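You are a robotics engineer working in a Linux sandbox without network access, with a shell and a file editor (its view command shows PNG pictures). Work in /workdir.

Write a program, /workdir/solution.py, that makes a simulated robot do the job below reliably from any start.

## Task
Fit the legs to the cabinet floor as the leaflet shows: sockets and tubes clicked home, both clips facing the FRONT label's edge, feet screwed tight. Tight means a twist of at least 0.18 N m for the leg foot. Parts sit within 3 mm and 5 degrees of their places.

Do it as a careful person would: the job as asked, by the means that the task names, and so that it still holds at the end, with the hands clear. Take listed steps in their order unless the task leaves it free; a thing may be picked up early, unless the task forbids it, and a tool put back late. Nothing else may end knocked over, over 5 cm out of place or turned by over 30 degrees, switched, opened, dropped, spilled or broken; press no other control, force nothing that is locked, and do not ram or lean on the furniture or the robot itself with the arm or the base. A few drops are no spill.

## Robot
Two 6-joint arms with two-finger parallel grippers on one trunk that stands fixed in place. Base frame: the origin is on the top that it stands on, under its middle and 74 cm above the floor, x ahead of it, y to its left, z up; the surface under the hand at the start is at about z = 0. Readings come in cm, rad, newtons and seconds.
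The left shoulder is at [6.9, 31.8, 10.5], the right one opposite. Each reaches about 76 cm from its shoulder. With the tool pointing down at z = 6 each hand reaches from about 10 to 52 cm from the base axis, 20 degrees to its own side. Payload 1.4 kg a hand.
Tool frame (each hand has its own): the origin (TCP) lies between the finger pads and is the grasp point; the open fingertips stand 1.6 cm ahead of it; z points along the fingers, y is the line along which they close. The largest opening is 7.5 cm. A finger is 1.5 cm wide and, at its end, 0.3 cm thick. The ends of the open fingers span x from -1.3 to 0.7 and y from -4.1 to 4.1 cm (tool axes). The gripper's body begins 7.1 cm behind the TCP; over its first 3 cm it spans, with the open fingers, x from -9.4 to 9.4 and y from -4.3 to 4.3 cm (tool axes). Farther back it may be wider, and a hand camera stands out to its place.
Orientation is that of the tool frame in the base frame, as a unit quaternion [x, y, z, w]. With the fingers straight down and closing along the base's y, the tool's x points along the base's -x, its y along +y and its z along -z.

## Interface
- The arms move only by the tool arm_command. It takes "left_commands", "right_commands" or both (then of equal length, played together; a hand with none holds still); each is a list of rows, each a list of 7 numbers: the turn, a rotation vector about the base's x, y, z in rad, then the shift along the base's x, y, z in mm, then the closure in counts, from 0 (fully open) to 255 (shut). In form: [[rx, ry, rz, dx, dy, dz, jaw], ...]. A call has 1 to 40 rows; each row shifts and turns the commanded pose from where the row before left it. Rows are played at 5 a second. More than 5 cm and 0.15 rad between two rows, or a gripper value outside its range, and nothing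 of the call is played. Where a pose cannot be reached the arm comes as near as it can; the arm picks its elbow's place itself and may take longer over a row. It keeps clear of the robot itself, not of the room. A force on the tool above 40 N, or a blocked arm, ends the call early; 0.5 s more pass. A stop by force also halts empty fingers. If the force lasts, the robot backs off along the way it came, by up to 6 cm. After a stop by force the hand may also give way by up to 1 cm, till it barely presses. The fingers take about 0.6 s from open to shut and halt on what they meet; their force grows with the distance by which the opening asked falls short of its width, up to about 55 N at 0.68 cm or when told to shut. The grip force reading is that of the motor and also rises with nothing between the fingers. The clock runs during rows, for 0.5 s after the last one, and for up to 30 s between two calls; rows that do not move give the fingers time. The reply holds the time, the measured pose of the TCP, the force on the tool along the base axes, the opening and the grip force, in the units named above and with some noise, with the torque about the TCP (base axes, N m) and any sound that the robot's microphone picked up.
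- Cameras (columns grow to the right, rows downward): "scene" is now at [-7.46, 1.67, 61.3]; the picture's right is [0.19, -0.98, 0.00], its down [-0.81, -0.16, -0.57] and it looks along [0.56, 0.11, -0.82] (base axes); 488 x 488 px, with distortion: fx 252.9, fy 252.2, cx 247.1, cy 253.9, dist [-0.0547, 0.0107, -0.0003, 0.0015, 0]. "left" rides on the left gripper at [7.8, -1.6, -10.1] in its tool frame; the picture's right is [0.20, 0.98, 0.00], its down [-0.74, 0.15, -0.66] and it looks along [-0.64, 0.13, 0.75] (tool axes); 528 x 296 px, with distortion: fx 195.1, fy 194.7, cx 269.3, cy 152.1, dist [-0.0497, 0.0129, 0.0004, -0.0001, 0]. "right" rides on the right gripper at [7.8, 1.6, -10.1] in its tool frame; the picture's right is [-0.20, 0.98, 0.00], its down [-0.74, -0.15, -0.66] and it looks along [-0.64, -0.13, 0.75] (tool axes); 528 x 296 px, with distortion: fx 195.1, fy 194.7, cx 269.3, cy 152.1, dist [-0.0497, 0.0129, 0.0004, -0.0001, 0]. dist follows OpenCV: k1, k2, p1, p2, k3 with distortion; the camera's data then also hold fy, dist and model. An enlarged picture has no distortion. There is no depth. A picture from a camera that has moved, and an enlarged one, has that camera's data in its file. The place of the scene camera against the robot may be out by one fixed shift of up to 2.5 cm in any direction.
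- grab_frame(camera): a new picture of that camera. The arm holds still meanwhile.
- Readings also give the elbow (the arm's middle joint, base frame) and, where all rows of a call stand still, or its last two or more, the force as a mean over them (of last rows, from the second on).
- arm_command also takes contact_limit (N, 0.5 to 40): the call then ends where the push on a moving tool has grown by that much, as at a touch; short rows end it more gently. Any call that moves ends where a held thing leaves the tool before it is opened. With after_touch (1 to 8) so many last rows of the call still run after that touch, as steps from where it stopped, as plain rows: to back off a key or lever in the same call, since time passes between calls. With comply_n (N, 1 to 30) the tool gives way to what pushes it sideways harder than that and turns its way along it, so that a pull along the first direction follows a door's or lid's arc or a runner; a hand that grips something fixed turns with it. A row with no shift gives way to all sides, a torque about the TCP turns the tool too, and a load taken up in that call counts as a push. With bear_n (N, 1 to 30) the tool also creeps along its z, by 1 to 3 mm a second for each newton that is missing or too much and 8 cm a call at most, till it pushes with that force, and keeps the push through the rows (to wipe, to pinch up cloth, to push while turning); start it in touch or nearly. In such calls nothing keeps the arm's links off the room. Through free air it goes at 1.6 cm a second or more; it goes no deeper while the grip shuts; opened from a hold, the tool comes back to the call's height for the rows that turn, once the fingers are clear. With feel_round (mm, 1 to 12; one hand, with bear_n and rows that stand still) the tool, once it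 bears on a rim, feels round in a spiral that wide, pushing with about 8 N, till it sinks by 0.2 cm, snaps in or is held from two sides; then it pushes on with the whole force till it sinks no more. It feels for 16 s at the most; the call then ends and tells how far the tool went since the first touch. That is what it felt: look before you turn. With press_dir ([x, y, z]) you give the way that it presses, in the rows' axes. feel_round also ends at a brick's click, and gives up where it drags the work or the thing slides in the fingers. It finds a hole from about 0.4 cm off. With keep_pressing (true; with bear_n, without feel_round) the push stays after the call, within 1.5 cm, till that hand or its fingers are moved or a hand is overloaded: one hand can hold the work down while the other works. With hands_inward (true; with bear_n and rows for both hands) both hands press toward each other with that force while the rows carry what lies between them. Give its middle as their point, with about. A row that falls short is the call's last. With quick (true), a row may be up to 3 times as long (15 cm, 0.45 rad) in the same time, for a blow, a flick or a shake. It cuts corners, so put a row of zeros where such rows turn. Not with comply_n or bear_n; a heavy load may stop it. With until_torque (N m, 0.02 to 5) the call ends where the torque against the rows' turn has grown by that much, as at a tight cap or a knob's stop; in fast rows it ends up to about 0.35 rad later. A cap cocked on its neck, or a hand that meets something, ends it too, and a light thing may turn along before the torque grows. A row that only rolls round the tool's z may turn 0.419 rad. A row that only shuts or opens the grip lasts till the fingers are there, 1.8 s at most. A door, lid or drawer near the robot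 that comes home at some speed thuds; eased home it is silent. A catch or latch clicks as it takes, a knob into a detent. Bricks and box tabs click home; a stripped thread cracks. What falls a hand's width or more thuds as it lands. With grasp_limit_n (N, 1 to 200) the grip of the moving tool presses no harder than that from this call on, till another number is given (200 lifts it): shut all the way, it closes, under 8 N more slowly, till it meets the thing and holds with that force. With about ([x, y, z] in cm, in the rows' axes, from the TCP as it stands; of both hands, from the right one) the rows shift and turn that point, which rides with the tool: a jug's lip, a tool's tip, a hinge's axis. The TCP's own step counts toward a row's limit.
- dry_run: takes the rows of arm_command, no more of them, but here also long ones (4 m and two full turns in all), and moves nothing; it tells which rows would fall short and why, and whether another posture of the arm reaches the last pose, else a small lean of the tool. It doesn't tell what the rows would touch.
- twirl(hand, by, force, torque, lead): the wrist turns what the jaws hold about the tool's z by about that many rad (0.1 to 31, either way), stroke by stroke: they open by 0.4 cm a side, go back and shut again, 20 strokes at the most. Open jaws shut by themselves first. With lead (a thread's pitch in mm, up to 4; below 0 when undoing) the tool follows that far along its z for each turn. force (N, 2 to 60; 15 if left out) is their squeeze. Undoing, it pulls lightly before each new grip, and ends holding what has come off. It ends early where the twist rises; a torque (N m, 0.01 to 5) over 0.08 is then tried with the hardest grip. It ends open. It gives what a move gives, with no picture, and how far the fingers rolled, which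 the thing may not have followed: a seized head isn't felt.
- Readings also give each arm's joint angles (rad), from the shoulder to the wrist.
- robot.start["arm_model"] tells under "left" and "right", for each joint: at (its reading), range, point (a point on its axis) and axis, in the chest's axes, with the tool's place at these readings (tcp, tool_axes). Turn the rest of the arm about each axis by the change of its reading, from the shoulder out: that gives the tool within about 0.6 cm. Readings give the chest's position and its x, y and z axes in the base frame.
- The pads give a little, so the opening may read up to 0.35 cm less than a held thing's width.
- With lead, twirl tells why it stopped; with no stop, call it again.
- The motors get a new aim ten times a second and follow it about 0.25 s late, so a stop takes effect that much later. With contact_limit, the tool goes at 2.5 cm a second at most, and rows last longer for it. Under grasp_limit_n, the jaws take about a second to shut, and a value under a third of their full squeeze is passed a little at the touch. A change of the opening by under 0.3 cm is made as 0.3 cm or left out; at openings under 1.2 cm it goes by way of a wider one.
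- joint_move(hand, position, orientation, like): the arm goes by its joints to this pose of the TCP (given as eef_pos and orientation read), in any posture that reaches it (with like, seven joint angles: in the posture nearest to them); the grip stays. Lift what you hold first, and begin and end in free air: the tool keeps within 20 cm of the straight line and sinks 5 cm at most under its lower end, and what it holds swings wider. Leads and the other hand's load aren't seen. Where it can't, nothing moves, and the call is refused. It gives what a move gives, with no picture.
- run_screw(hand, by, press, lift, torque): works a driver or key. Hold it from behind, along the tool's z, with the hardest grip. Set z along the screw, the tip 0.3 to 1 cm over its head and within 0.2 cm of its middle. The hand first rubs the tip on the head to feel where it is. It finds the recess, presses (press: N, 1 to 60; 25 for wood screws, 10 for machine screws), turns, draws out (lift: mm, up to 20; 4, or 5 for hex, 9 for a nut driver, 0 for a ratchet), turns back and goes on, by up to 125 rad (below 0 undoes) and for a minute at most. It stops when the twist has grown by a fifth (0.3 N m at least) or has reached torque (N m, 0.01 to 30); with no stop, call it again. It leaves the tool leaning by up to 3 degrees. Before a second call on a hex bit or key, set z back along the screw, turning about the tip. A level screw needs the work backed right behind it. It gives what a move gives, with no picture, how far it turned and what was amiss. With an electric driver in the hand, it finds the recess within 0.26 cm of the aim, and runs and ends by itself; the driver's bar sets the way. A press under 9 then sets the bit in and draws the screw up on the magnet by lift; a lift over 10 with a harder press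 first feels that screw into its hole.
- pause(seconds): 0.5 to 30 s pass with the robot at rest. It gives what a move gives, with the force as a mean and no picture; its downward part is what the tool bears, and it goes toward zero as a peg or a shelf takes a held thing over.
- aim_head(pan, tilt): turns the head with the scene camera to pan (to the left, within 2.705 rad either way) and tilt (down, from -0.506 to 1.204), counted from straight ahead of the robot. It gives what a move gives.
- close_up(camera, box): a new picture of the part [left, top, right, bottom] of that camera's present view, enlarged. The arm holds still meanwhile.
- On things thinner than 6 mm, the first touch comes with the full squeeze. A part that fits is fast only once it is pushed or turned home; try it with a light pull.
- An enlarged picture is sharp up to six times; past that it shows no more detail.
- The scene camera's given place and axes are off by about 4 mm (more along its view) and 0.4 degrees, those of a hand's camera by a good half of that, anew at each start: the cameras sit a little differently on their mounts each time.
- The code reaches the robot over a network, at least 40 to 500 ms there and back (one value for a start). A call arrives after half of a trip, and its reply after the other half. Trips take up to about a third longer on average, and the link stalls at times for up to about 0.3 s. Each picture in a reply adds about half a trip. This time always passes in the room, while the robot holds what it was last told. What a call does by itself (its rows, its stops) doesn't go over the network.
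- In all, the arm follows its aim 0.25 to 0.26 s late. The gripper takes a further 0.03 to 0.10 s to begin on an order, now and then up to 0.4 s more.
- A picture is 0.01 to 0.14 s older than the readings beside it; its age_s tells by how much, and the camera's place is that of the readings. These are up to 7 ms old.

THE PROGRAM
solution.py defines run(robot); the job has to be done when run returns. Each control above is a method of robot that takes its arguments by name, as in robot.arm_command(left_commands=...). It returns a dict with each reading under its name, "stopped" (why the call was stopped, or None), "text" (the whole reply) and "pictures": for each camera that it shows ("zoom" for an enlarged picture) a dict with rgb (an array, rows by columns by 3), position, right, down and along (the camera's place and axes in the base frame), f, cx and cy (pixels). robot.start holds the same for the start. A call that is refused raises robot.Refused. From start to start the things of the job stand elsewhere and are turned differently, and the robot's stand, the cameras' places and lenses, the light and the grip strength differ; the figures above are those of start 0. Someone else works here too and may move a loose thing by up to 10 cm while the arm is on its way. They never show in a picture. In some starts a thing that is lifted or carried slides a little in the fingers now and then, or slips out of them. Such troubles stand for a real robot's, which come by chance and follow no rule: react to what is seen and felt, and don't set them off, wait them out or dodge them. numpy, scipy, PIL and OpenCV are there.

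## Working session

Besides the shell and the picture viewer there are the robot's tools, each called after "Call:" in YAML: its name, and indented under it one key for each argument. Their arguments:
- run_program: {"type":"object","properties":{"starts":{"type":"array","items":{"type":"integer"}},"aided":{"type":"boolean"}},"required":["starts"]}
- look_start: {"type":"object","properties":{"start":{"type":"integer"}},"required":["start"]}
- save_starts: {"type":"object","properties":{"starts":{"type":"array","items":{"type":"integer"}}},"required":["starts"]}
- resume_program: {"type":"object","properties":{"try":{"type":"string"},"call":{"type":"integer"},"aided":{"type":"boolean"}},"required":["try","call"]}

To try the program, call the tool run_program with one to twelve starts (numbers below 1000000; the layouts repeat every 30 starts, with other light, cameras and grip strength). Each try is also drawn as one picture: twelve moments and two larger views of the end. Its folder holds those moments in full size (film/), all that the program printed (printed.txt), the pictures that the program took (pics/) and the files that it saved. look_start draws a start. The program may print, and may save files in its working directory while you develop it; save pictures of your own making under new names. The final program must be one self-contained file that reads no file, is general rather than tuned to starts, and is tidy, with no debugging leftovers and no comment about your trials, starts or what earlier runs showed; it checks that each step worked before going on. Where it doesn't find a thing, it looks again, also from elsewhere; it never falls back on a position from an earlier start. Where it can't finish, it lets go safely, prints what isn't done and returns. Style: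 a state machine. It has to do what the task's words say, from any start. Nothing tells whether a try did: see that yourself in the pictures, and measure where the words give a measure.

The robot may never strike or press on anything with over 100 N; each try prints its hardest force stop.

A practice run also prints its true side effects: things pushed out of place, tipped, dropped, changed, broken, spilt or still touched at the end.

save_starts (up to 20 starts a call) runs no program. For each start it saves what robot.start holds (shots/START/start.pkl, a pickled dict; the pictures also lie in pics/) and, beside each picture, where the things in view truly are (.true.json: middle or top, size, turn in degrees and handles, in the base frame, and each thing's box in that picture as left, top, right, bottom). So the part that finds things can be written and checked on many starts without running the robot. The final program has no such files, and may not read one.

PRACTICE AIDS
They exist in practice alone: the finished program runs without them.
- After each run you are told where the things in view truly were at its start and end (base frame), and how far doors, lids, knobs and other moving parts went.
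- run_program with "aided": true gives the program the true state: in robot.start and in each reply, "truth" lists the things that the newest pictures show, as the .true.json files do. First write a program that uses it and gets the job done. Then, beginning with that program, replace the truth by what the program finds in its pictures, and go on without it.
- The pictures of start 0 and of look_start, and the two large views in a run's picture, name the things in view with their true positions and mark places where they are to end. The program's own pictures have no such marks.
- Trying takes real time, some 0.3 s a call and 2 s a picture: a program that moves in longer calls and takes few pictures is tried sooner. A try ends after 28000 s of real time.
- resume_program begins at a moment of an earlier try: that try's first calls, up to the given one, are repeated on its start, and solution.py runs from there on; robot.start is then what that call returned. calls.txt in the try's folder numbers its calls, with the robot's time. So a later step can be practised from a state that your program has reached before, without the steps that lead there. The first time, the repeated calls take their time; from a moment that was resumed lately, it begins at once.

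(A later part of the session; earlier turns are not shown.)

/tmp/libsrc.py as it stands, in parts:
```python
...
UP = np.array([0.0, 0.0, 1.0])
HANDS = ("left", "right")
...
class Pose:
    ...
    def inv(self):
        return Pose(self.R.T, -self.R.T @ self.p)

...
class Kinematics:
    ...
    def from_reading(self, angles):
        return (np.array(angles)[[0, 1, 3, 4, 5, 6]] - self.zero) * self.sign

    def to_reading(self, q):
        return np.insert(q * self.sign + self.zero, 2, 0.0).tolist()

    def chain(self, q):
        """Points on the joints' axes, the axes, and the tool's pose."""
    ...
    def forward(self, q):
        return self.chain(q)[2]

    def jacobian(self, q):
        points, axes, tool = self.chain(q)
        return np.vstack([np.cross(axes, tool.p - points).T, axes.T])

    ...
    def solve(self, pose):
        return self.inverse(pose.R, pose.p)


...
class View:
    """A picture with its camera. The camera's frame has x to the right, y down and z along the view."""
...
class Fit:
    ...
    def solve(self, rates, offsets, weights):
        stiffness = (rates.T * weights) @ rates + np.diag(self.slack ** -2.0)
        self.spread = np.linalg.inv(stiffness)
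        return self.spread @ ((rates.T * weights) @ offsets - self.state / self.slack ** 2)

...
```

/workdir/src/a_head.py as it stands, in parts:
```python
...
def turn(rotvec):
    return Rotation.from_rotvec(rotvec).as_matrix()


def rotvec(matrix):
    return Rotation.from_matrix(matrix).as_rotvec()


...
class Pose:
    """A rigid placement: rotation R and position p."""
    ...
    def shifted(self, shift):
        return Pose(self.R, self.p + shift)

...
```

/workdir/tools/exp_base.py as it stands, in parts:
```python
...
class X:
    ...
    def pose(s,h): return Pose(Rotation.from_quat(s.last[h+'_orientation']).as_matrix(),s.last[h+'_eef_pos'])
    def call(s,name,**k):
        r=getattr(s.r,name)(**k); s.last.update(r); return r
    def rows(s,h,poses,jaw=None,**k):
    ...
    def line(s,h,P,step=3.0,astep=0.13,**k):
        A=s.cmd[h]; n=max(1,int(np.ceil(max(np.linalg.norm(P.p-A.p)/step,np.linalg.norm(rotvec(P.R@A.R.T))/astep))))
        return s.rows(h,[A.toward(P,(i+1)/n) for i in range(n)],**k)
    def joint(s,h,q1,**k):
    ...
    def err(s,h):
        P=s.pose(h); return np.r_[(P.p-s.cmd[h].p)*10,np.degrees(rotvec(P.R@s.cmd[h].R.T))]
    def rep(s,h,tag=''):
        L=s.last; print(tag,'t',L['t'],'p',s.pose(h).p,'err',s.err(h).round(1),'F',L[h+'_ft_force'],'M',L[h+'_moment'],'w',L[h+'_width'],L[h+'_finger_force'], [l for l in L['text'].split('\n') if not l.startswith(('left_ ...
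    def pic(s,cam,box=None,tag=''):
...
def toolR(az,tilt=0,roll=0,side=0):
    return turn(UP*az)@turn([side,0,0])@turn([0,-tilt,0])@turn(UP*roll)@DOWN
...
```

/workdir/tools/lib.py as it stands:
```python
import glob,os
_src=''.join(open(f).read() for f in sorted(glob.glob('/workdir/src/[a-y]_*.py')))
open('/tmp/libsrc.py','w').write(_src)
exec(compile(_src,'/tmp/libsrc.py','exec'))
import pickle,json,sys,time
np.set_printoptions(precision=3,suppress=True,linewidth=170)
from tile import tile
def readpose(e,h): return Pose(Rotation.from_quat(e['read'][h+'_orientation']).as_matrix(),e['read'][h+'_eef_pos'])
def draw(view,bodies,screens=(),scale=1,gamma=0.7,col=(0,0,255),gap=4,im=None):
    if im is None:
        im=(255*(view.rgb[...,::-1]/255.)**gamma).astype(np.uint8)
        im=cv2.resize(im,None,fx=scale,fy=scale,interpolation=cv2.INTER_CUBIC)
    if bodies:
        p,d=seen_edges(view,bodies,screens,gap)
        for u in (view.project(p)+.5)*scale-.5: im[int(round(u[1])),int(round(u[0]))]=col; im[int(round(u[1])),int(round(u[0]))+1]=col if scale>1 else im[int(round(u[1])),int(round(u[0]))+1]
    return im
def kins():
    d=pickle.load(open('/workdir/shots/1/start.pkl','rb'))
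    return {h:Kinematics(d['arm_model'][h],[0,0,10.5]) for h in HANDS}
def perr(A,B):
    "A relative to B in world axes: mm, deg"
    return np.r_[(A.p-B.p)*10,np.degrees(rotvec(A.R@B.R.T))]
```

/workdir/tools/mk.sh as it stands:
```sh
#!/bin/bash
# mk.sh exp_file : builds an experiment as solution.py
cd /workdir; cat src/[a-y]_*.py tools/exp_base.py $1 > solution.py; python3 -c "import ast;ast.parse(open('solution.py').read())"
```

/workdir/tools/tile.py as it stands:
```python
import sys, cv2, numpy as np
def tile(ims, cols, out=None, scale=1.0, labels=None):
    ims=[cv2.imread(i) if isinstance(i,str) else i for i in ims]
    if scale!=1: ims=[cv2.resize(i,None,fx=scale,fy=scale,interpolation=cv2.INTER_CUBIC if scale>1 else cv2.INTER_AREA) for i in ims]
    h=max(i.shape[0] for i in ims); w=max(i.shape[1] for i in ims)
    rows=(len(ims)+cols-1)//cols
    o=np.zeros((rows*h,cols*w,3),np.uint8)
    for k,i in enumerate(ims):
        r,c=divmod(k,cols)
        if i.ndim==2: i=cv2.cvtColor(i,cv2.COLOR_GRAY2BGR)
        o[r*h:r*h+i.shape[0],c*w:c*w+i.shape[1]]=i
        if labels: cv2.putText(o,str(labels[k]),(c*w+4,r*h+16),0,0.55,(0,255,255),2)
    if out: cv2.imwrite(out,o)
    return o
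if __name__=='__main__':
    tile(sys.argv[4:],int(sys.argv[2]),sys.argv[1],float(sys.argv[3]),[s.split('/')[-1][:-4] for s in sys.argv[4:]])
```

View /workdir/view/a.png

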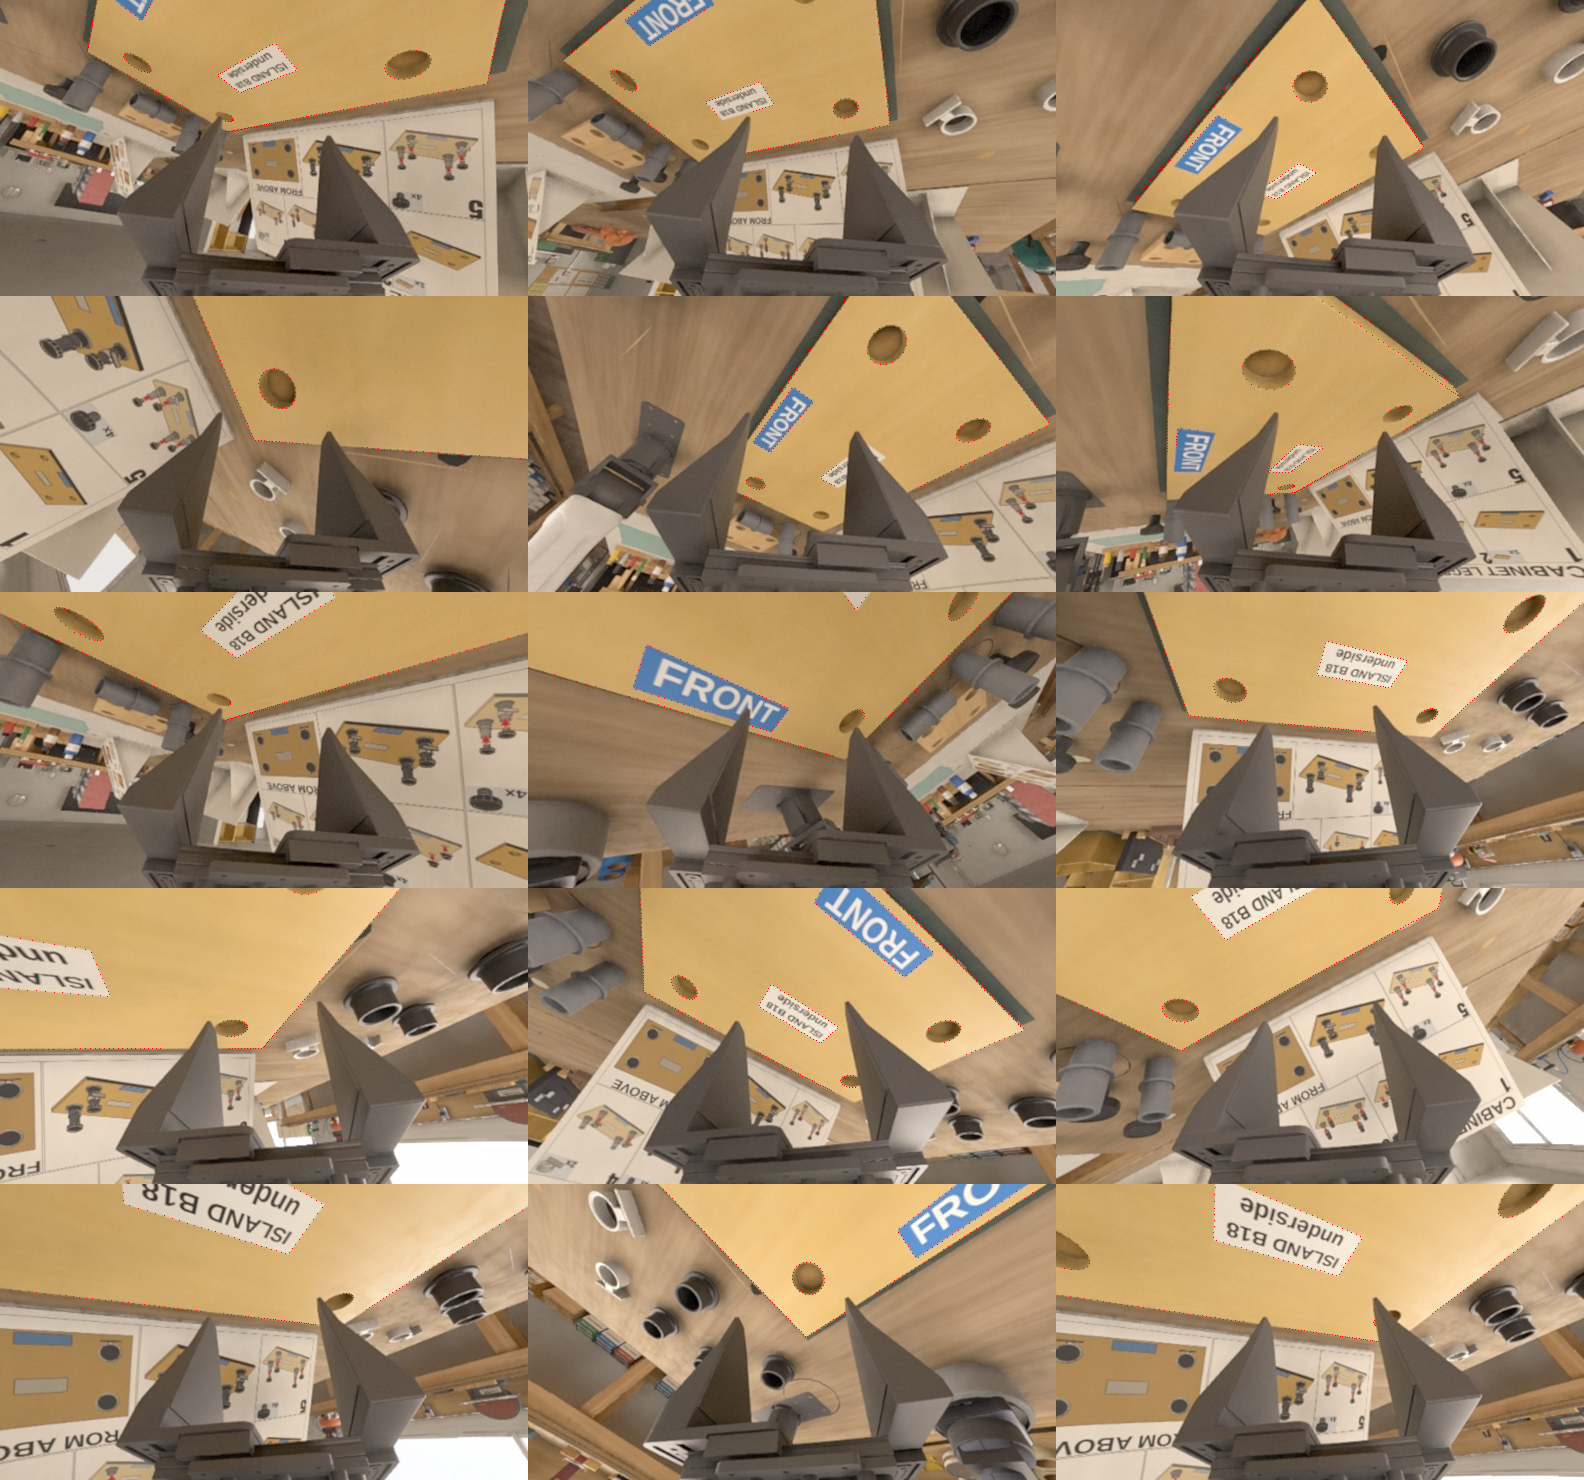

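```bash
cd /workdir; cat > tools/an4.py <<'E'
from lib import *
O=pickle.load(open(f'runs/{sys.argv[1]}/pnp.pkl','rb')); K=kins()
np.set_printoptions(precision=2)
for h in HANDS:
    D=[]
    for e,R,p,S,m,n in O:
        if e['cam']!=h: continue
        T=readpose(e,h); q=K[h].from_reading(e['read'][h+'_joint angles']); qc=K[h].solve(Pose(*e['cmd'][h]))[0]
        D.append((q,np.clip((qc-q)/[.004,.015,.012,.015,.012,.025],-1,1),T,T.inv()@View(e['pic']).told,Pose(R,p),np.linalg.cholesky(np.linalg.inv(S+np.diag([.02,.02,.02,.0005,.0005,.0005])**2)).T))
    def grav(q):
        P,A,T=K[h].chain(q); return np.cross(P[4]+T.axis*5-P,-UP*1.0)[:,None,:]@A[:,:,None]
    def model(x,d,mode):
        q,s,T,M,C,W=d
        dq=x[:6].copy()
        if 'b' in mode: dq=dq+x[12:18]*s
        if 'g' in mode: dq=dq+x[18:24]*grav(q).ravel()/30
        Tt=K[h].forward(q+dq)@K[h].forward(q).inv()@T
        if 'w' in mode: Tt=Tt.shifted(x[24:27])
        return Tt@Pose(turn(x[9:12]),x[6:9])@M
    for mode in ('','w','b','g','bg','bgw'):
        def f(x):
            r=[]
            for d in D:
                E=d[4].inv()@model(x,d,mode); r.append(d[5]@np.r_[E.p,rotvec(E.R)])
            return np.r_[np.concatenate(r),x/np.r_[[.05]*6,[.5]*3,[.03]*3,[.02]*6,[.03]*6,[1]*3]]
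        r=least_squares(f,np.zeros(27)); x=r.x
        E=np.array([perr(model(x,d,mode)@d[3].inv(),d[4]@d[3].inv()) for d in D])
        print(h,mode,'chi',(r.fun**2).sum().round(0),'rms',E.std(0),'off',np.degrees(x[:6]),'mount',x[6:9]*10,np.degrees(x[9:12]),'b',np.degrees(x[12:18]) if 'b' in mode else '','g',np.degrees(x[18:24]) if 'g' in mode else '',x[24:] if 'w' in mode else '')
E
python3 tools/an4.py 005_start14
```

```text
left  chi 1161.0 rms [1.2  0.79 1.04 0.28 0.22 0.33] off [-0.9   0.62  0.6  -1.7  -1.95  1.08] mount [ 1.61 -4.3  -4.78] [-0.19 -0.01  0.61] b  g  
left w chi 944.0 rms [0.91 0.78 1.21 0.27 0.22 0.38] off [-0.58  0.63  0.67 -1.52 -2.27  1.1 ] mount [ 2.   -4.07 -4.39] [ 0.09 -0.23  0.78] b  g  [-0.23 -0.36  0.14]
left b chi 526.0 rms [0.88 0.88 1.   0.25 0.15 0.18] off [-0.89  0.47  0.61 -1.69 -1.96  0.27] mount [ 1.77 -4.01 -3.81] [-0.22  0.07  1.39] b [-0.13  0.01  0.   -0.1  -0.14 -0.3 ] g  
left g chi 1146.0 rms [1.19 0.79 0.97 0.25 0.21 0.33] off [-0.9   0.08  0.71 -1.66 -1.94  0.91] mount [ 1.39 -4.25 -2.79] [-0.22  0.03  0.77] b  g [ 0.    0.17 -0.05  0.89  2.84  0.  ] 
left bg chi 508.0 rms [0.89 0.86 1.   0.23 0.16 0.18] off [-0.88 -0.25  0.4  -1.61 -1.95  0.15] mount [ 1.43 -4.05 -1.96] [-0.24  0.14  1.51] b [-0.13 -0.02  0.   -0.11 -0.14 -0.29] g [0.   0.31 0.33 0.33 1.61 0.  ] 
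left bgw chi 372.0 rms [0.58 0.77 1.02 0.17 0.15 0.19] off [-0.63 -0.75  1.07 -1.64 -2.2   0.41] mount [ 1.52 -4.02 -0.37] [-0.03  0.    1.42] b [-0.11 -0.02 -0.01 -0.1  -0.15 -0.27] g [ 0.    0.51 -0.05  1.21  1.56  0.  ] [-0.19 -0.3   0.17]
right  chi 904.0 rms [1.1  0.8  1.18 0.32 0.2  0.3 ] off [ 0.26  0.4   0.53 -0.79  1.08 -1.38] mount [-1.14  5.62 -3.41] [-0.23 -0.49  0.47] b  g  
right w chi 881.0 rms [1.   0.79 1.22 0.31 0.19 0.3 ] off [ 0.18  0.41  0.58 -0.74  1.18 -1.43] mount [-1.09  5.53 -3.75] [-0.32 -0.58  0.48] b  g  [-0.01  0.12  0.01]
right b chi 424.0 rms [0.79 0.82 1.02 0.24 0.14 0.16] off [ 0.35  0.41  0.15 -0.31  1.13 -1.12] mount [-0.93  4.98 -1.8 ] [-0.18 -0.67  0.35] b [-0.15 -0.12 -0.07 -0.15 -0.16 -0.23] g  
right g chi 789.0 rms [1.08 0.81 1.16 0.31 0.2  0.28] off [ 0.29 -0.09 -0.01 -0.71  1.16 -0.9 ] mount [-1.32  5.35 -2.58] [-0.28 -0.34  0.04] b  g [ 0.    0.2   0.77 -1.41  5.87  0.  ] 
right bg chi 373.0 rms [0.75 0.78 0.97 0.24 0.11 0.17] off [ 0.38 -0.76 -0.41 -0.19  1.15 -0.79] mount [-1.45  4.74  0.82] [-0.17 -0.43  0.05] b [-0.15 -0.13 -0.06 -0.15 -0.13 -0.25] g [0.   0.52 0.78 0.06 4.71 0.  ] 
right bgw chi 315.0 rms [0.63 0.81 0.98 0.24 0.12 0.17] off [ 0.46 -1.68  0.71 -0.01  1.36 -0.2 ] mount [-1.78  3.94 -1.61] [-0.31 -0.48 -0.47] b [-0.1  -0.11 -0.03 -0.17 -0.16 -0.24] g [-0.    0.93 -0.06  0.14  3.53  0.  ] [ 0.18  0.23 -0.33]
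```

```bash
cd /workdir; cat > tools/an5.py <<'E'
from lib import *
L=pickle.load(open('runs/005_start14/log.pkl','rb')); K=kins()
for h in HANDS:
    E=[];Tq=[]
    for e in L:
        if e['tag']=='hand' and e['cam']==h:
            qc=K[h].solve(Pose(*e['cmd'][h]))[0]; q=K[h].from_reading(e['read'][h+'_joint angles'])
            J=K[h].jacobian(q); J[:3]/=100
            E.append(qc-q); Tq.append(-J.T@np.r_[e['read'][h+'_ft_force'],e['read'][h+'_moment']])
    E=np.array(E);Tq=np.array(Tq)
    for j in range(6):
        c=np.polyfit(E[:,j],Tq[:,j],1); print(h,j,c,'res',(Tq[:,j]-np.polyval(c,E[:,j])).std().round(3),'abs',np.abs(Tq[:,j]).mean().round(2))
E
python3 tools/an5.py
cat >> tools/exp_base.py <<'E'
_logf=open('log.txt','w',buffering=1)
import builtins
def print(*a,**k): builtins.print(*a,file=_logf,**k)
E
cat > exp/e2.py <<'E'
def run(robot):
    x=X(robot); h='right'; K=x.K[h]; rng=np.random.default_rng(1)
    np.set_printoptions(precision=1)
    def q(): return K.solve(x.pose(h))[0]
    P=Pose(toolR(0.5,0.2),[34,-14,10]); x.joint(h,P); q0=K.solve(P)[0]
    print('ramp')
    dl=np.array([5,20,18,28,18,36])*1e-3
    for a in (0,0.5,1,1.25,1.5,1.75,2,2.25,2.5,2.5,2.5,1.5,1,0.5,0.25,0,-0.25,-0.5,-0.75,-1):
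        x.rows(h,[K.forward(q0+a*dl)]); print(a,(q()-q0)*1000,'lag',(q0+a*dl-q())*1000)
    print('dither')
    for k in range(4):
        q1=q0+rng.uniform(-.15,.15,6); x.joint(h,q1); e0=(q()-q1)*1000
        x.rows(h,[K.forward(q1+a*dl) for a in (2,-1.8,1.6,-1.4,1.2,-1.05,0.9,-0.7,0.5,0)]); print(e0,(q()-q1)*1000,x.err(h))
    print('slow ff')
    for k in range(6):
        qa=q(); q1=q0+rng.uniform(-.1,.1,6); s=np.sign(q1-qa)
        x.rows(h,[K.forward(qa+(q1-qa)*u+s*dl*min(1,u*3)) for u in (.15,.3,.5,.7,.85,.95,1)]); print((q1-qa)*1000,(q()-q1)*1000)
        x.call('pause',seconds=2); print('    after',(q()-q1)*1000)
E
tools/mk.sh exp/e2.py
```

```text
left 0 [22.985  0.078] res 0.274 abs 0.22
left 1 [-35.236  -0.439] res 0.719 abs 1.03
left 2 [90.596 -0.276] res 0.93 abs 2.19
left 3 [-10.349  -0.521] res 1.667 abs 1.54
left 4 [ 1.152 -0.025] res 0.13 abs 0.11
left 5 [1.038 0.061] res 0.147 abs 0.11
right 0 [37.394 -0.055] res 0.287 abs 0.31
right 1 [-34.191  -0.189] res 0.386 abs 0.73
right 2 [114.543   0.271] res 0.647 abs 1.98
right 3 [-30.263   0.152] res 1.2 abs 1.41
right 4 [ 3.762 -0.038] res 0.181 abs 0.16
right 5 [2.567 0.074] res 0.163 abs 0.15
```

Call:
run_program:
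  starts: [14]
  aided: true

```text
start 14: the program crashed; ended at 20 s after 23 calls; force stops 0; side effects: none; picture: runs/006_start14/film.png
truly, at the start (base frame, cm): cabinet floor middle [32.0, -9.0, 1.1], turned -90.0 degrees; toe kick clip middle [47.4, 19.8, 0.9], turned -49.0 degrees; toe kick clip middle [46.2, 32.0, 0.9], turned -171.0 degrees; leg socket middle [16.5, 20.1, 1.9], turned -82.0 degrees; leg tube middle [20.6, -35.8, 4.4], turned -64.0 degrees; leg foot middle [16.5, -53.1, 2.3], turned 73.0 degrees; leg socket middle [25.0, 30.7, 1.9], turned -172.0 degrees; leg tube middle [31.4, -37.7, 2.1], turned -16.0 degrees; leg foot middle [54.5, -48.1, 2.3], turned -31.0 degrees; leg socket middle [33.1, 19.4, 1.9], turned -83.0 degrees; leg tube middle [39.7, -36.1, 4.4], turned -83.0 degrees; leg foot middle [44.7, -43.8, 2.3], turned 154.0 degrees; leg socket middle [35.5, 31.6, 1.9], turned 120.0 degrees; leg tube middle [46.6, -34.9, 4.4], turned -101.0 degrees; leg foot middle [48.1, -62.0, 2.3], turned -176.0 degrees; foot holder middle [34.5, -48.5, 1.1], turned -90.0 degrees
truly, at the end (base frame, cm): cabinet floor middle [32.0, -9.0, 1.1], turned -90.0 degrees; toe kick clip middle [47.4, 19.8, 0.9], turned -49.0 degrees; toe kick clip middle [46.2, 32.0, 0.9], turned -171.0 degrees; leg socket middle [16.5, 20.1, 1.9], turned -82.0 degrees; leg tube middle [20.6, -35.8, 4.4], turned -64.0 degrees; leg foot middle [16.5, -53.1, 2.3], turned 73.0 degrees; leg socket middle [25.0, 30.7, 1.9], turned -172.0 degrees; leg tube middle [31.4, -37.7, 2.1], turned -16.0 degrees; leg socket middle [33.1, 19.4, 1.9], turned -83.0 degrees; leg tube middle [39.7, -36.1, 4.4], turned -83.0 degrees; leg foot middle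 [44.7, -43.8, 2.3], turned 154.0 degrees; leg socket middle [35.5, 31.6, 1.9], turned 120.0 degrees; leg tube middle [46.6, -34.9, 4.4], turned -101.0 degrees; leg leaflet middle [59.8, -9.0, 13.3], turned -91.0 degrees; foot holder middle [34.5, -48.5, 1.1], turned -90.0 degrees
Traceback (most recent call last):
  File "solution.py", line 571, in run
    x.rows(h,[K.forward(q1+a*dl) for a in (2,-1.8,1.6,-1.4,1.2,-1.05,0.9,-0.7,0.5,0)]); print(e0,(q()-q1)*1000,x.err(h))
    ~~~~~~^^^^^^^^^^^^^^^^^^^^^^^^^^^^^^^^^^^^^^^^^^^^^^^^^^^^^^^^^^^^^^^^^^^^^^^^^^^^
  File "solution.py", line 523, in rows
    r=s.call('arm_command',**{h+'_commands':[[float(x) for x in w] for w in rows[i:i+40]]},**k)
  File "solution.py", line 516, in call
    r=getattr(s.r,name)(**k); s.last.update(r); return r
Refused: row 1 steps farther than a row can; nothing moved
```

```bash
cd /workdir; d=$(ls -d runs/* | tail -1); cat $d/log.txt
```

```text
ramp
0 [ 3.7 18.1 -5.   8.9 -8.7 -2.9] lag [ -3.7 -18.1   5.   -8.9   8.7   2.9]
0.5 [ 4.6 17.5  3.2  7.8  1.2 11.7] lag [-2.1 -7.5  5.8  6.2  7.8  6.3]
1 [ 3.5 19.   4.3 14.6  5.7 22.8] lag [ 1.5  1.  13.7 13.4 12.3 13.2]
1.25 [ 4.8 19.8 16.1 17.1 14.8 34.3] lag [ 1.4  5.2  6.4 17.9  7.7 10.7]
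1.5 [ 4.7 18.8 21.7 20.1 19.4 42.2] lag [ 2.8 11.2  5.3 21.9  7.6 11.8]
1.75 [ 4.9 19.3 24.8 30.3 24.2 50.5] lag [ 3.9 15.7  6.7 18.7  7.3 12.5]
2 [ 4.9 20.6 25.5 37.5 26.1 59.3] lag [ 5.1 19.4 10.5 18.5  9.9 12.7]
2.25 [ 4.7 26.3 28.3 48.6 28.8 67.5] lag [ 6.5 18.7 12.2 14.4 11.7 13.5]
2.5 [ 4.9 35.5 28.3 57.2 32.  76.1] lag [ 7.6 14.5 16.7 12.8 13.  13.9]
2.5 [ 5.3 34.1 30.4 56.5 32.1 76.5] lag [ 7.2 15.9 14.6 13.5 12.9 13.5]
2.5 [ 5.1 35.6 29.2 58.2 31.4 76.4] lag [ 7.4 14.4 15.8 11.8 13.6 13.6]
1.5 [ 5.  34.3 29.1 54.9 30.4 68. ] lag [  2.5  -4.3  -2.1 -12.9  -3.4 -14. ]
1 [ 3.7 33.1 28.9 45.3 28.7 50. ] lag [  1.3 -13.1 -10.9 -17.3 -10.7 -14. ]
0.5 [ 2.3 31.4 28.7 28.2 20.8 32.3] lag [  0.2 -21.4 -19.7 -14.2 -11.8 -14.3]
0.25 [ 0.8 29.  23.  20.4 16.4 22.6] lag [  0.4 -24.  -18.5 -13.4 -11.9 -13.6]
0 [ 1.3 26.4 13.9 18.2 11.3 12.6] lag [ -1.3 -26.4 -13.9 -18.2 -11.3 -12.6]
-0.25 [-0.4 19.3 12.1 10.9  4.6  2.5] lag [ -0.8 -24.3 -16.6 -17.9  -9.1 -11.5]
-0.5 [ 0.2 16.1 10.1  2.9  1.4 -4.9] lag [ -2.7 -26.1 -19.1 -16.9 -10.4 -13.1]
-0.75 [ -1.4   5.9   8.4 -11.3  -3.2 -15.4] lag [ -2.3 -20.9 -21.9  -9.7 -10.3 -11.6]
-1 [ -1.1   0.9   7.1 -18.   -6.7 -23.1] lag [ -3.9 -20.9 -25.1 -10.  -11.3 -12.9]
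dither
```

```bash
cd /workdir; cat > exp/e2.py <<'E'
def run(robot):
    x=X(robot); h='right'; K=x.K[h]; rng=np.random.default_rng(1)
    np.set_printoptions(precision=1)
    def q(): return K.from_reading(x.last[h+'_joint angles'])
    def lag(): return (K.solve(x.cmd[h])[0]-q())*1000
    def jm(P):
        t=x.last['t']; x.call('joint_move',hand=h,position=P.p.tolist(),orientation=Rotation.from_matrix(P.R).as_quat().tolist(),like=K.to_reading(K.solve(P)[0])); x.cmd[h]=P
        print('jm',round(x.last['t']-t,1),lag()); x.rep(h)
    def show(tag):
        J=K.jacobian(q()); J[:3]/=100; F=x.last.get(h+'_mean force',x.last[h+'_ft_force']) if 'mean' in x.last['text'] else x.last[h+'_ft_force']
        print(tag,'t',x.last['t'],'p',x.pose(h).p.round(2).tolist(),'lag',lag(),'tau',(-J.T@np.r_[F,x.last[h+'_moment']]).round(2).tolist(),'F',F,[l for l in x.last['text'].split('\n') if not l.startswith(('left_','right_','chest','head pan','t:','right joints','left joints'))])
    P=Pose(toolR(0.3,0.2),[32,-17,8]); jm(P); jm(P.shifted([0,0,1])); jm(P); x.rows(h,[P]*2,jaw=255); show('shut')
    for dz in (3.5,4.5,5,5.5,6,6.5,7):
        x.line(h,P.shifted([0,0,-dz]),step=1); x.rows(h,[x.cmd[h]]*3); show('press %.1f'%dz)
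    x.line(h,P); x.rows(h,[P]*3); show('up')
    r=x.call('arm_command',right_commands=[[0,0,0,0,0,-10,255]]*7,contact_limit=6); x.cmd[h]=x.pose(h); show('contact')
    x.rows(h,[x.cmd[h]]*3); show('rest')
    x.line(h,x.cmd[h].shifted([0,0,3])); x.rows(h,[x.cmd[h]]*3); show('up3')
    jm(P.shifted([0,0,-3.5]))
    r=x.call('arm_command',right_commands=[[0,0,0,0,0,0,255]]*15,bear_n=25,press_dir=[0,0,-1]); show('bear')
    x.call('pause',seconds=1); show('pause'); x.cmd[h]=x.pose(h)
    x.line(h,x.cmd[h].shifted([0,0,3])); x.rows(h,[x.cmd[h]]*3); show('up3')
    jm(P)
    q0=K.solve(P.shifted([0,0,3]))[0]; dl=np.array([6,20,17,15,11,13])*1e-3
    for k in range(7):
        qa=q(); q1=q0+rng.uniform(-.05,.05,6); s=np.sign(q1-qa)
        x.rows(h,[K.forward(qa+(q1-qa)*u+s*dl*min(1,u*3)) for u in (.25,.5,.75,.9,1,1)]); print((q1-qa)*1000,(q()-q1)*1000,end=' ')
        x.call('pause',seconds=1); print('    after',(q()-q1)*1000)
E
tools/mk.sh exp/e2.py
```

```text
(no output)
```

Call:
run_program:
  starts: [14]
  aided: true

```text
start 14: the program ran to its end; ended at 62 s after 44 calls; force stops 0; side effects: none; picture: runs/007_start14/film.png
truly, at the start (base frame, cm): cabinet floor middle [32.0, -9.0, 1.1], turned -90.0 degrees; toe kick clip middle [47.4, 19.8, 0.9], turned -49.0 degrees; toe kick clip middle [46.2, 32.0, 0.9], turned -171.0 degrees; leg socket middle [16.5, 20.1, 1.9], turned -82.0 degrees; leg tube middle [20.6, -35.8, 4.4], turned -64.0 degrees; leg foot middle [16.5, -53.1, 2.3], turned 73.0 degrees; leg socket middle [25.0, 30.7, 1.9], turned -172.0 degrees; leg tube middle [31.4, -37.7, 2.1], turned -16.0 degrees; leg foot middle [54.5, -48.1, 2.3], turned -31.0 degrees; leg socket middle [33.1, 19.4, 1.9], turned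 -83.0 degrees; leg tube middle [39.7, -36.1, 4.4], turned -83.0 degrees; leg foot middle [44.7, -43.8, 2.3], turned 154.0 degrees; leg socket middle [35.5, 31.6, 1.9], turned 120.0 degrees; leg tube middle [46.6, -34.9, 4.4], turned -101.0 degrees; leg foot middle [48.1, -62.0, 2.3], turned -176.0 degrees; foot holder middle [34.5, -48.5, 1.1], turned -90.0 degrees
truly, at the end (base frame, cm): cabinet floor middle [32.0, -9.0, 1.1], turned -90.0 degrees; toe kick clip middle [47.4, 19.8, 0.9], turned -49.0 degrees; toe kick clip middle [46.2, 32.0, 0.9], turned -171.0 degrees; leg socket middle [16.5, 20.1, 1.9], turned -82.0 degrees; leg tube middle [20.6, -35.8, 4.4], turned -64.0 degrees; leg foot middle [16.5, -53.1, 2.3], turned 73.0 degrees; leg socket middle [25.0, 30.7, 1.9], turned -172.0 degrees; leg tube middle [31.4, -37.7, 2.1], turned -16.0 degrees; leg foot middle [54.5, -48.1, 2.3], turned -31.0 degrees; leg socket middle [33.1, 19.4, 1.9], turned -83.0 degrees; leg tube middle [39.7, -36.1, 4.4], turned -83.0 degrees; leg foot middle [44.7, -43.8, 2.3], turned 154.0 degrees; leg socket middle [35.5, 31.6, 1.9], turned 120.0 degrees; leg tube middle [46.6, -34.9, 4.4], turned -101.0 degrees; leg leaflet middle [59.8, -9.0, 13.3], turned -91.0 degrees; foot holder middle [34.5, -48.5, 1.1], turned -90.0 degrees
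```

```bash
cd /workdir; d=$(ls -d runs/* | tail -1); cat $d/log.txt
```

```text
jm 1.2 [  4.2 -18.7  17.9 -51.1  22.1  21.1]
 t 1.2 p [ 31.2 -17.2   8. ] err [-7.6 -1.6  0.1 -0.3  3.   1.1] F [5.1, 1.2, 1.1] M [0.02, 0.08, 0.08] w 7.5 0.1 []
jm 0.9 [  1.2 -24.6 -17.   16.6  10.1  12.1]
 t 2.1 p [ 31.8 -17.    8. ] err [ -1.6   0.  -10.5  -0.3   1.4   0.7] F [0.7, -0.7, -3.1] M [0.06, -0.05, 0.07] w 7.5 0.0 []
jm 0.8 [  1.2 -18.7  14.9 -18.1  10.1  12.1]
 t 2.9 p [ 31.9 -16.9   7.9] err [-0.8  0.8 -0.9 -0.1  1.2  0.7] F [4.5, 2.3, 1.8] M [-0.02, 0.03, 0.02] w 7.5 0.1 []
shut t 4.4 p [31.94, -16.94, 7.81] lag [  1.2 -16.7  10.9 -11.1  10.1  10.1] tau [0.03, 0.51, 1.87, 1.23, -0.02, 0.05] F [4.9, 2.09, 1.62] []
press 3.5 t 7.1 p [32.0, -16.94, 5.1] lag [  2.2  13.9   8.5 -13.3  10.1  10.1] tau [-0.05, 0.48, 0.4, -0.13, 0.04, 0.03] F [-0.1, 0.02, 2.24] []
press 4.5 t 9.1 p [32.16, -16.85, 4.27] lag [  1.2  14.7  15.1 -14.8  10.1  10.1] tau [0.04, 0.6, 0.58, -0.02, -0.0, 0.06] F [0.31, -0.19, 2.45] []
press 5.0 t 11.2 p [32.15, -16.88, 3.69] lag [  2.2  14.7  11.5 -13.2  10.1  10.1] tau [-0.11, 0.62, 0.54, -0.03, 0.05, 0.03] F [-0.12, 0.19, 2.43] []
press 5.5 t 13.3 p [32.18, -16.82, 3.64] lag [  1.2  21.1  22.4 -27.5  10.1   8.1] tau [-0.11, 2.03, 1.8, -0.03, 0.09, 0.02] F [-0.15, 0.21, 7.74] []
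press 6.0 t 15.4 p [32.18, -16.81, 3.62] lag [  1.2  28.9  35.1 -48.    9.1   8.1] tau [-0.03, 3.0, 2.67, -0.06, 0.05, 0.06] F [0.02, -0.12, 11.51] []
press 6.5 t 17.5 p [32.17, -16.79, 3.6] lag [ -0.8  37.1  46.4 -67.4   9.1   8.1] tau [0.02, 4.23, 3.93, 0.15, 0.04, 0.08] F [0.66, -0.06, 15.77] []
press 7.0 t 19.6 p [32.16, -16.79, 3.57] lag [  1.2  48.7  54.3 -82.    9.1   8.1] tau [0.0, 4.86, 4.24, -0.09, -0.0, 0.06] F [-0.33, -0.36, 18.48] []
up t 22.1 p [31.84, -16.97, 7.1] lag [  1.2 -21.7 -11.1  11.9   9.1  10.1] tau [-0.04, -0.74, -0.75, -0.04, 0.06, 0.05] F [-0.24, -0.19, -2.85] []
contact t 25.3 p [31.87, -16.93, 3.68] lag [-0.4 -2.   1.1  0.5  0.6  0.4] tau [0.05, 0.57, 0.39, -0.07, -0.0, 0.05] F [-0.3, -0.5, 2.1] ["stopped in row 7 (right hand): the force on the tool changed by as much as was asked; the commanded pose now lies on the row's line, as far along as the tool got"]
rest t 26.5 p [31.87, -16.93, 3.68] lag [-0.4  0.   1.1  0.5  0.6  0.4] tau [0.04, 0.07, -0.21, -0.18, 0.01, 0.03] F [-0.87, -0.66, 0.26] []
up3 t 28.6 p [31.59, -17.09, 5.74] lag [  1.6 -23.1 -15.9   9.7   0.6   2.4] tau [0.06, -0.73, -0.62, 0.1, -0.07, 0.08] F [0.31, -0.3, -3.01] []
jm 0.9 [  1.2  10.9  14.5 -23.3   9.1   8.1]
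 t 29.5 p [ 31.9 -17.    5.1] err [-1.2  0.4  6.3  0.4  0.1  0.5] F [-0.2, 0.1, 1.8] M [-0.01, 0.06, 0.06] w 0.0 32.9 []
bear t 33.2 p [31.97, -16.91, 3.5] lag [ -0.8   5.9 -50.5  67.7   9.1   8.1] tau [0.0, 4.63, 3.81, -0.38, 0.04, 0.03] F [-1.18, -0.69, 18.28] []
pause t 34.8 p [31.97, -16.91, 3.5] lag [ -0.8   6.9 -50.5  67.7   9.1   8.1] tau [-0.05, 6.68, 5.17, -0.78, 0.04, 0.03] F [-2.96, -1.35, 26.43] []
up3 t 36.9 p [31.94, -16.88, 3.64] lag [ -1.  -33.1 -84.5 115.6   0.8  -0.7] tau [0.04, 0.65, -0.72, -1.12, -0.02, 0.1] F [-4.19, -2.52, 3.51] []
jm 1.0 [ -0.8 -16.7 -18.1  51.9   9.1   8.1]
 t 37.9 p [ 32.6 -16.6   7.2] err [ 5.6  3.8 -8.5  0.7 -0.6  0.6] F [0.7, 0.4, -2.9] M [0.08, -0.05, 0.08] w 0.0 33.4 []
[   0.4   15.2 -159.5  215.7   -9.7    0.4] [-0.4  3.8  6.5  0.3 -0.3  2.6]     after [-0.4  3.8  2.5  4.3 -0.3  2.6]
[ 31.9 -57.9  38.  -96.4  44.4   8.9] [ 1.1  3.9 -1.   1.4  2.6  5.1]     after [1.1 1.9 1.  1.4 2.6 5.1]
[-50.8  36.  -25.6  41.2 -64.5 -18.6] [-3.2  4.   4.6 -0.2 -3.5 -7.4]     after [-3.2  4.   4.6  0.8 -3.5 -7.4]
[ -9.5 -56.6  40.1 -18.1  38.6  65.1] [-0.5  0.6  8.9 -9.9 -1.6  2.9]     after [ -0.5   0.6   8.9 -10.9  -1.6   4.9]
[ 76.3  45.6 -29.8  10.5 -30.8  -5.9] [ 3.7  5.4  2.8 -0.5  2.8 -0.1]     after [ 3.7  5.4  1.8 -0.5  2.8 -0.1]
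[-48.2 -66.3   6.4  50.5  42.4  -5.2] [ 3.2  1.3  5.6 -3.5  0.6 -1.8]     after [ 1.2  1.3  7.6 -3.5  0.6 -1.8]
[-48.9  40.  -24.  -67.9   2.2  -4.7] [-0.1  6.   4.  -2.1  1.8 -3.3]     after [-0.1  6.   4.  -2.1  1.8 -3.3]
```

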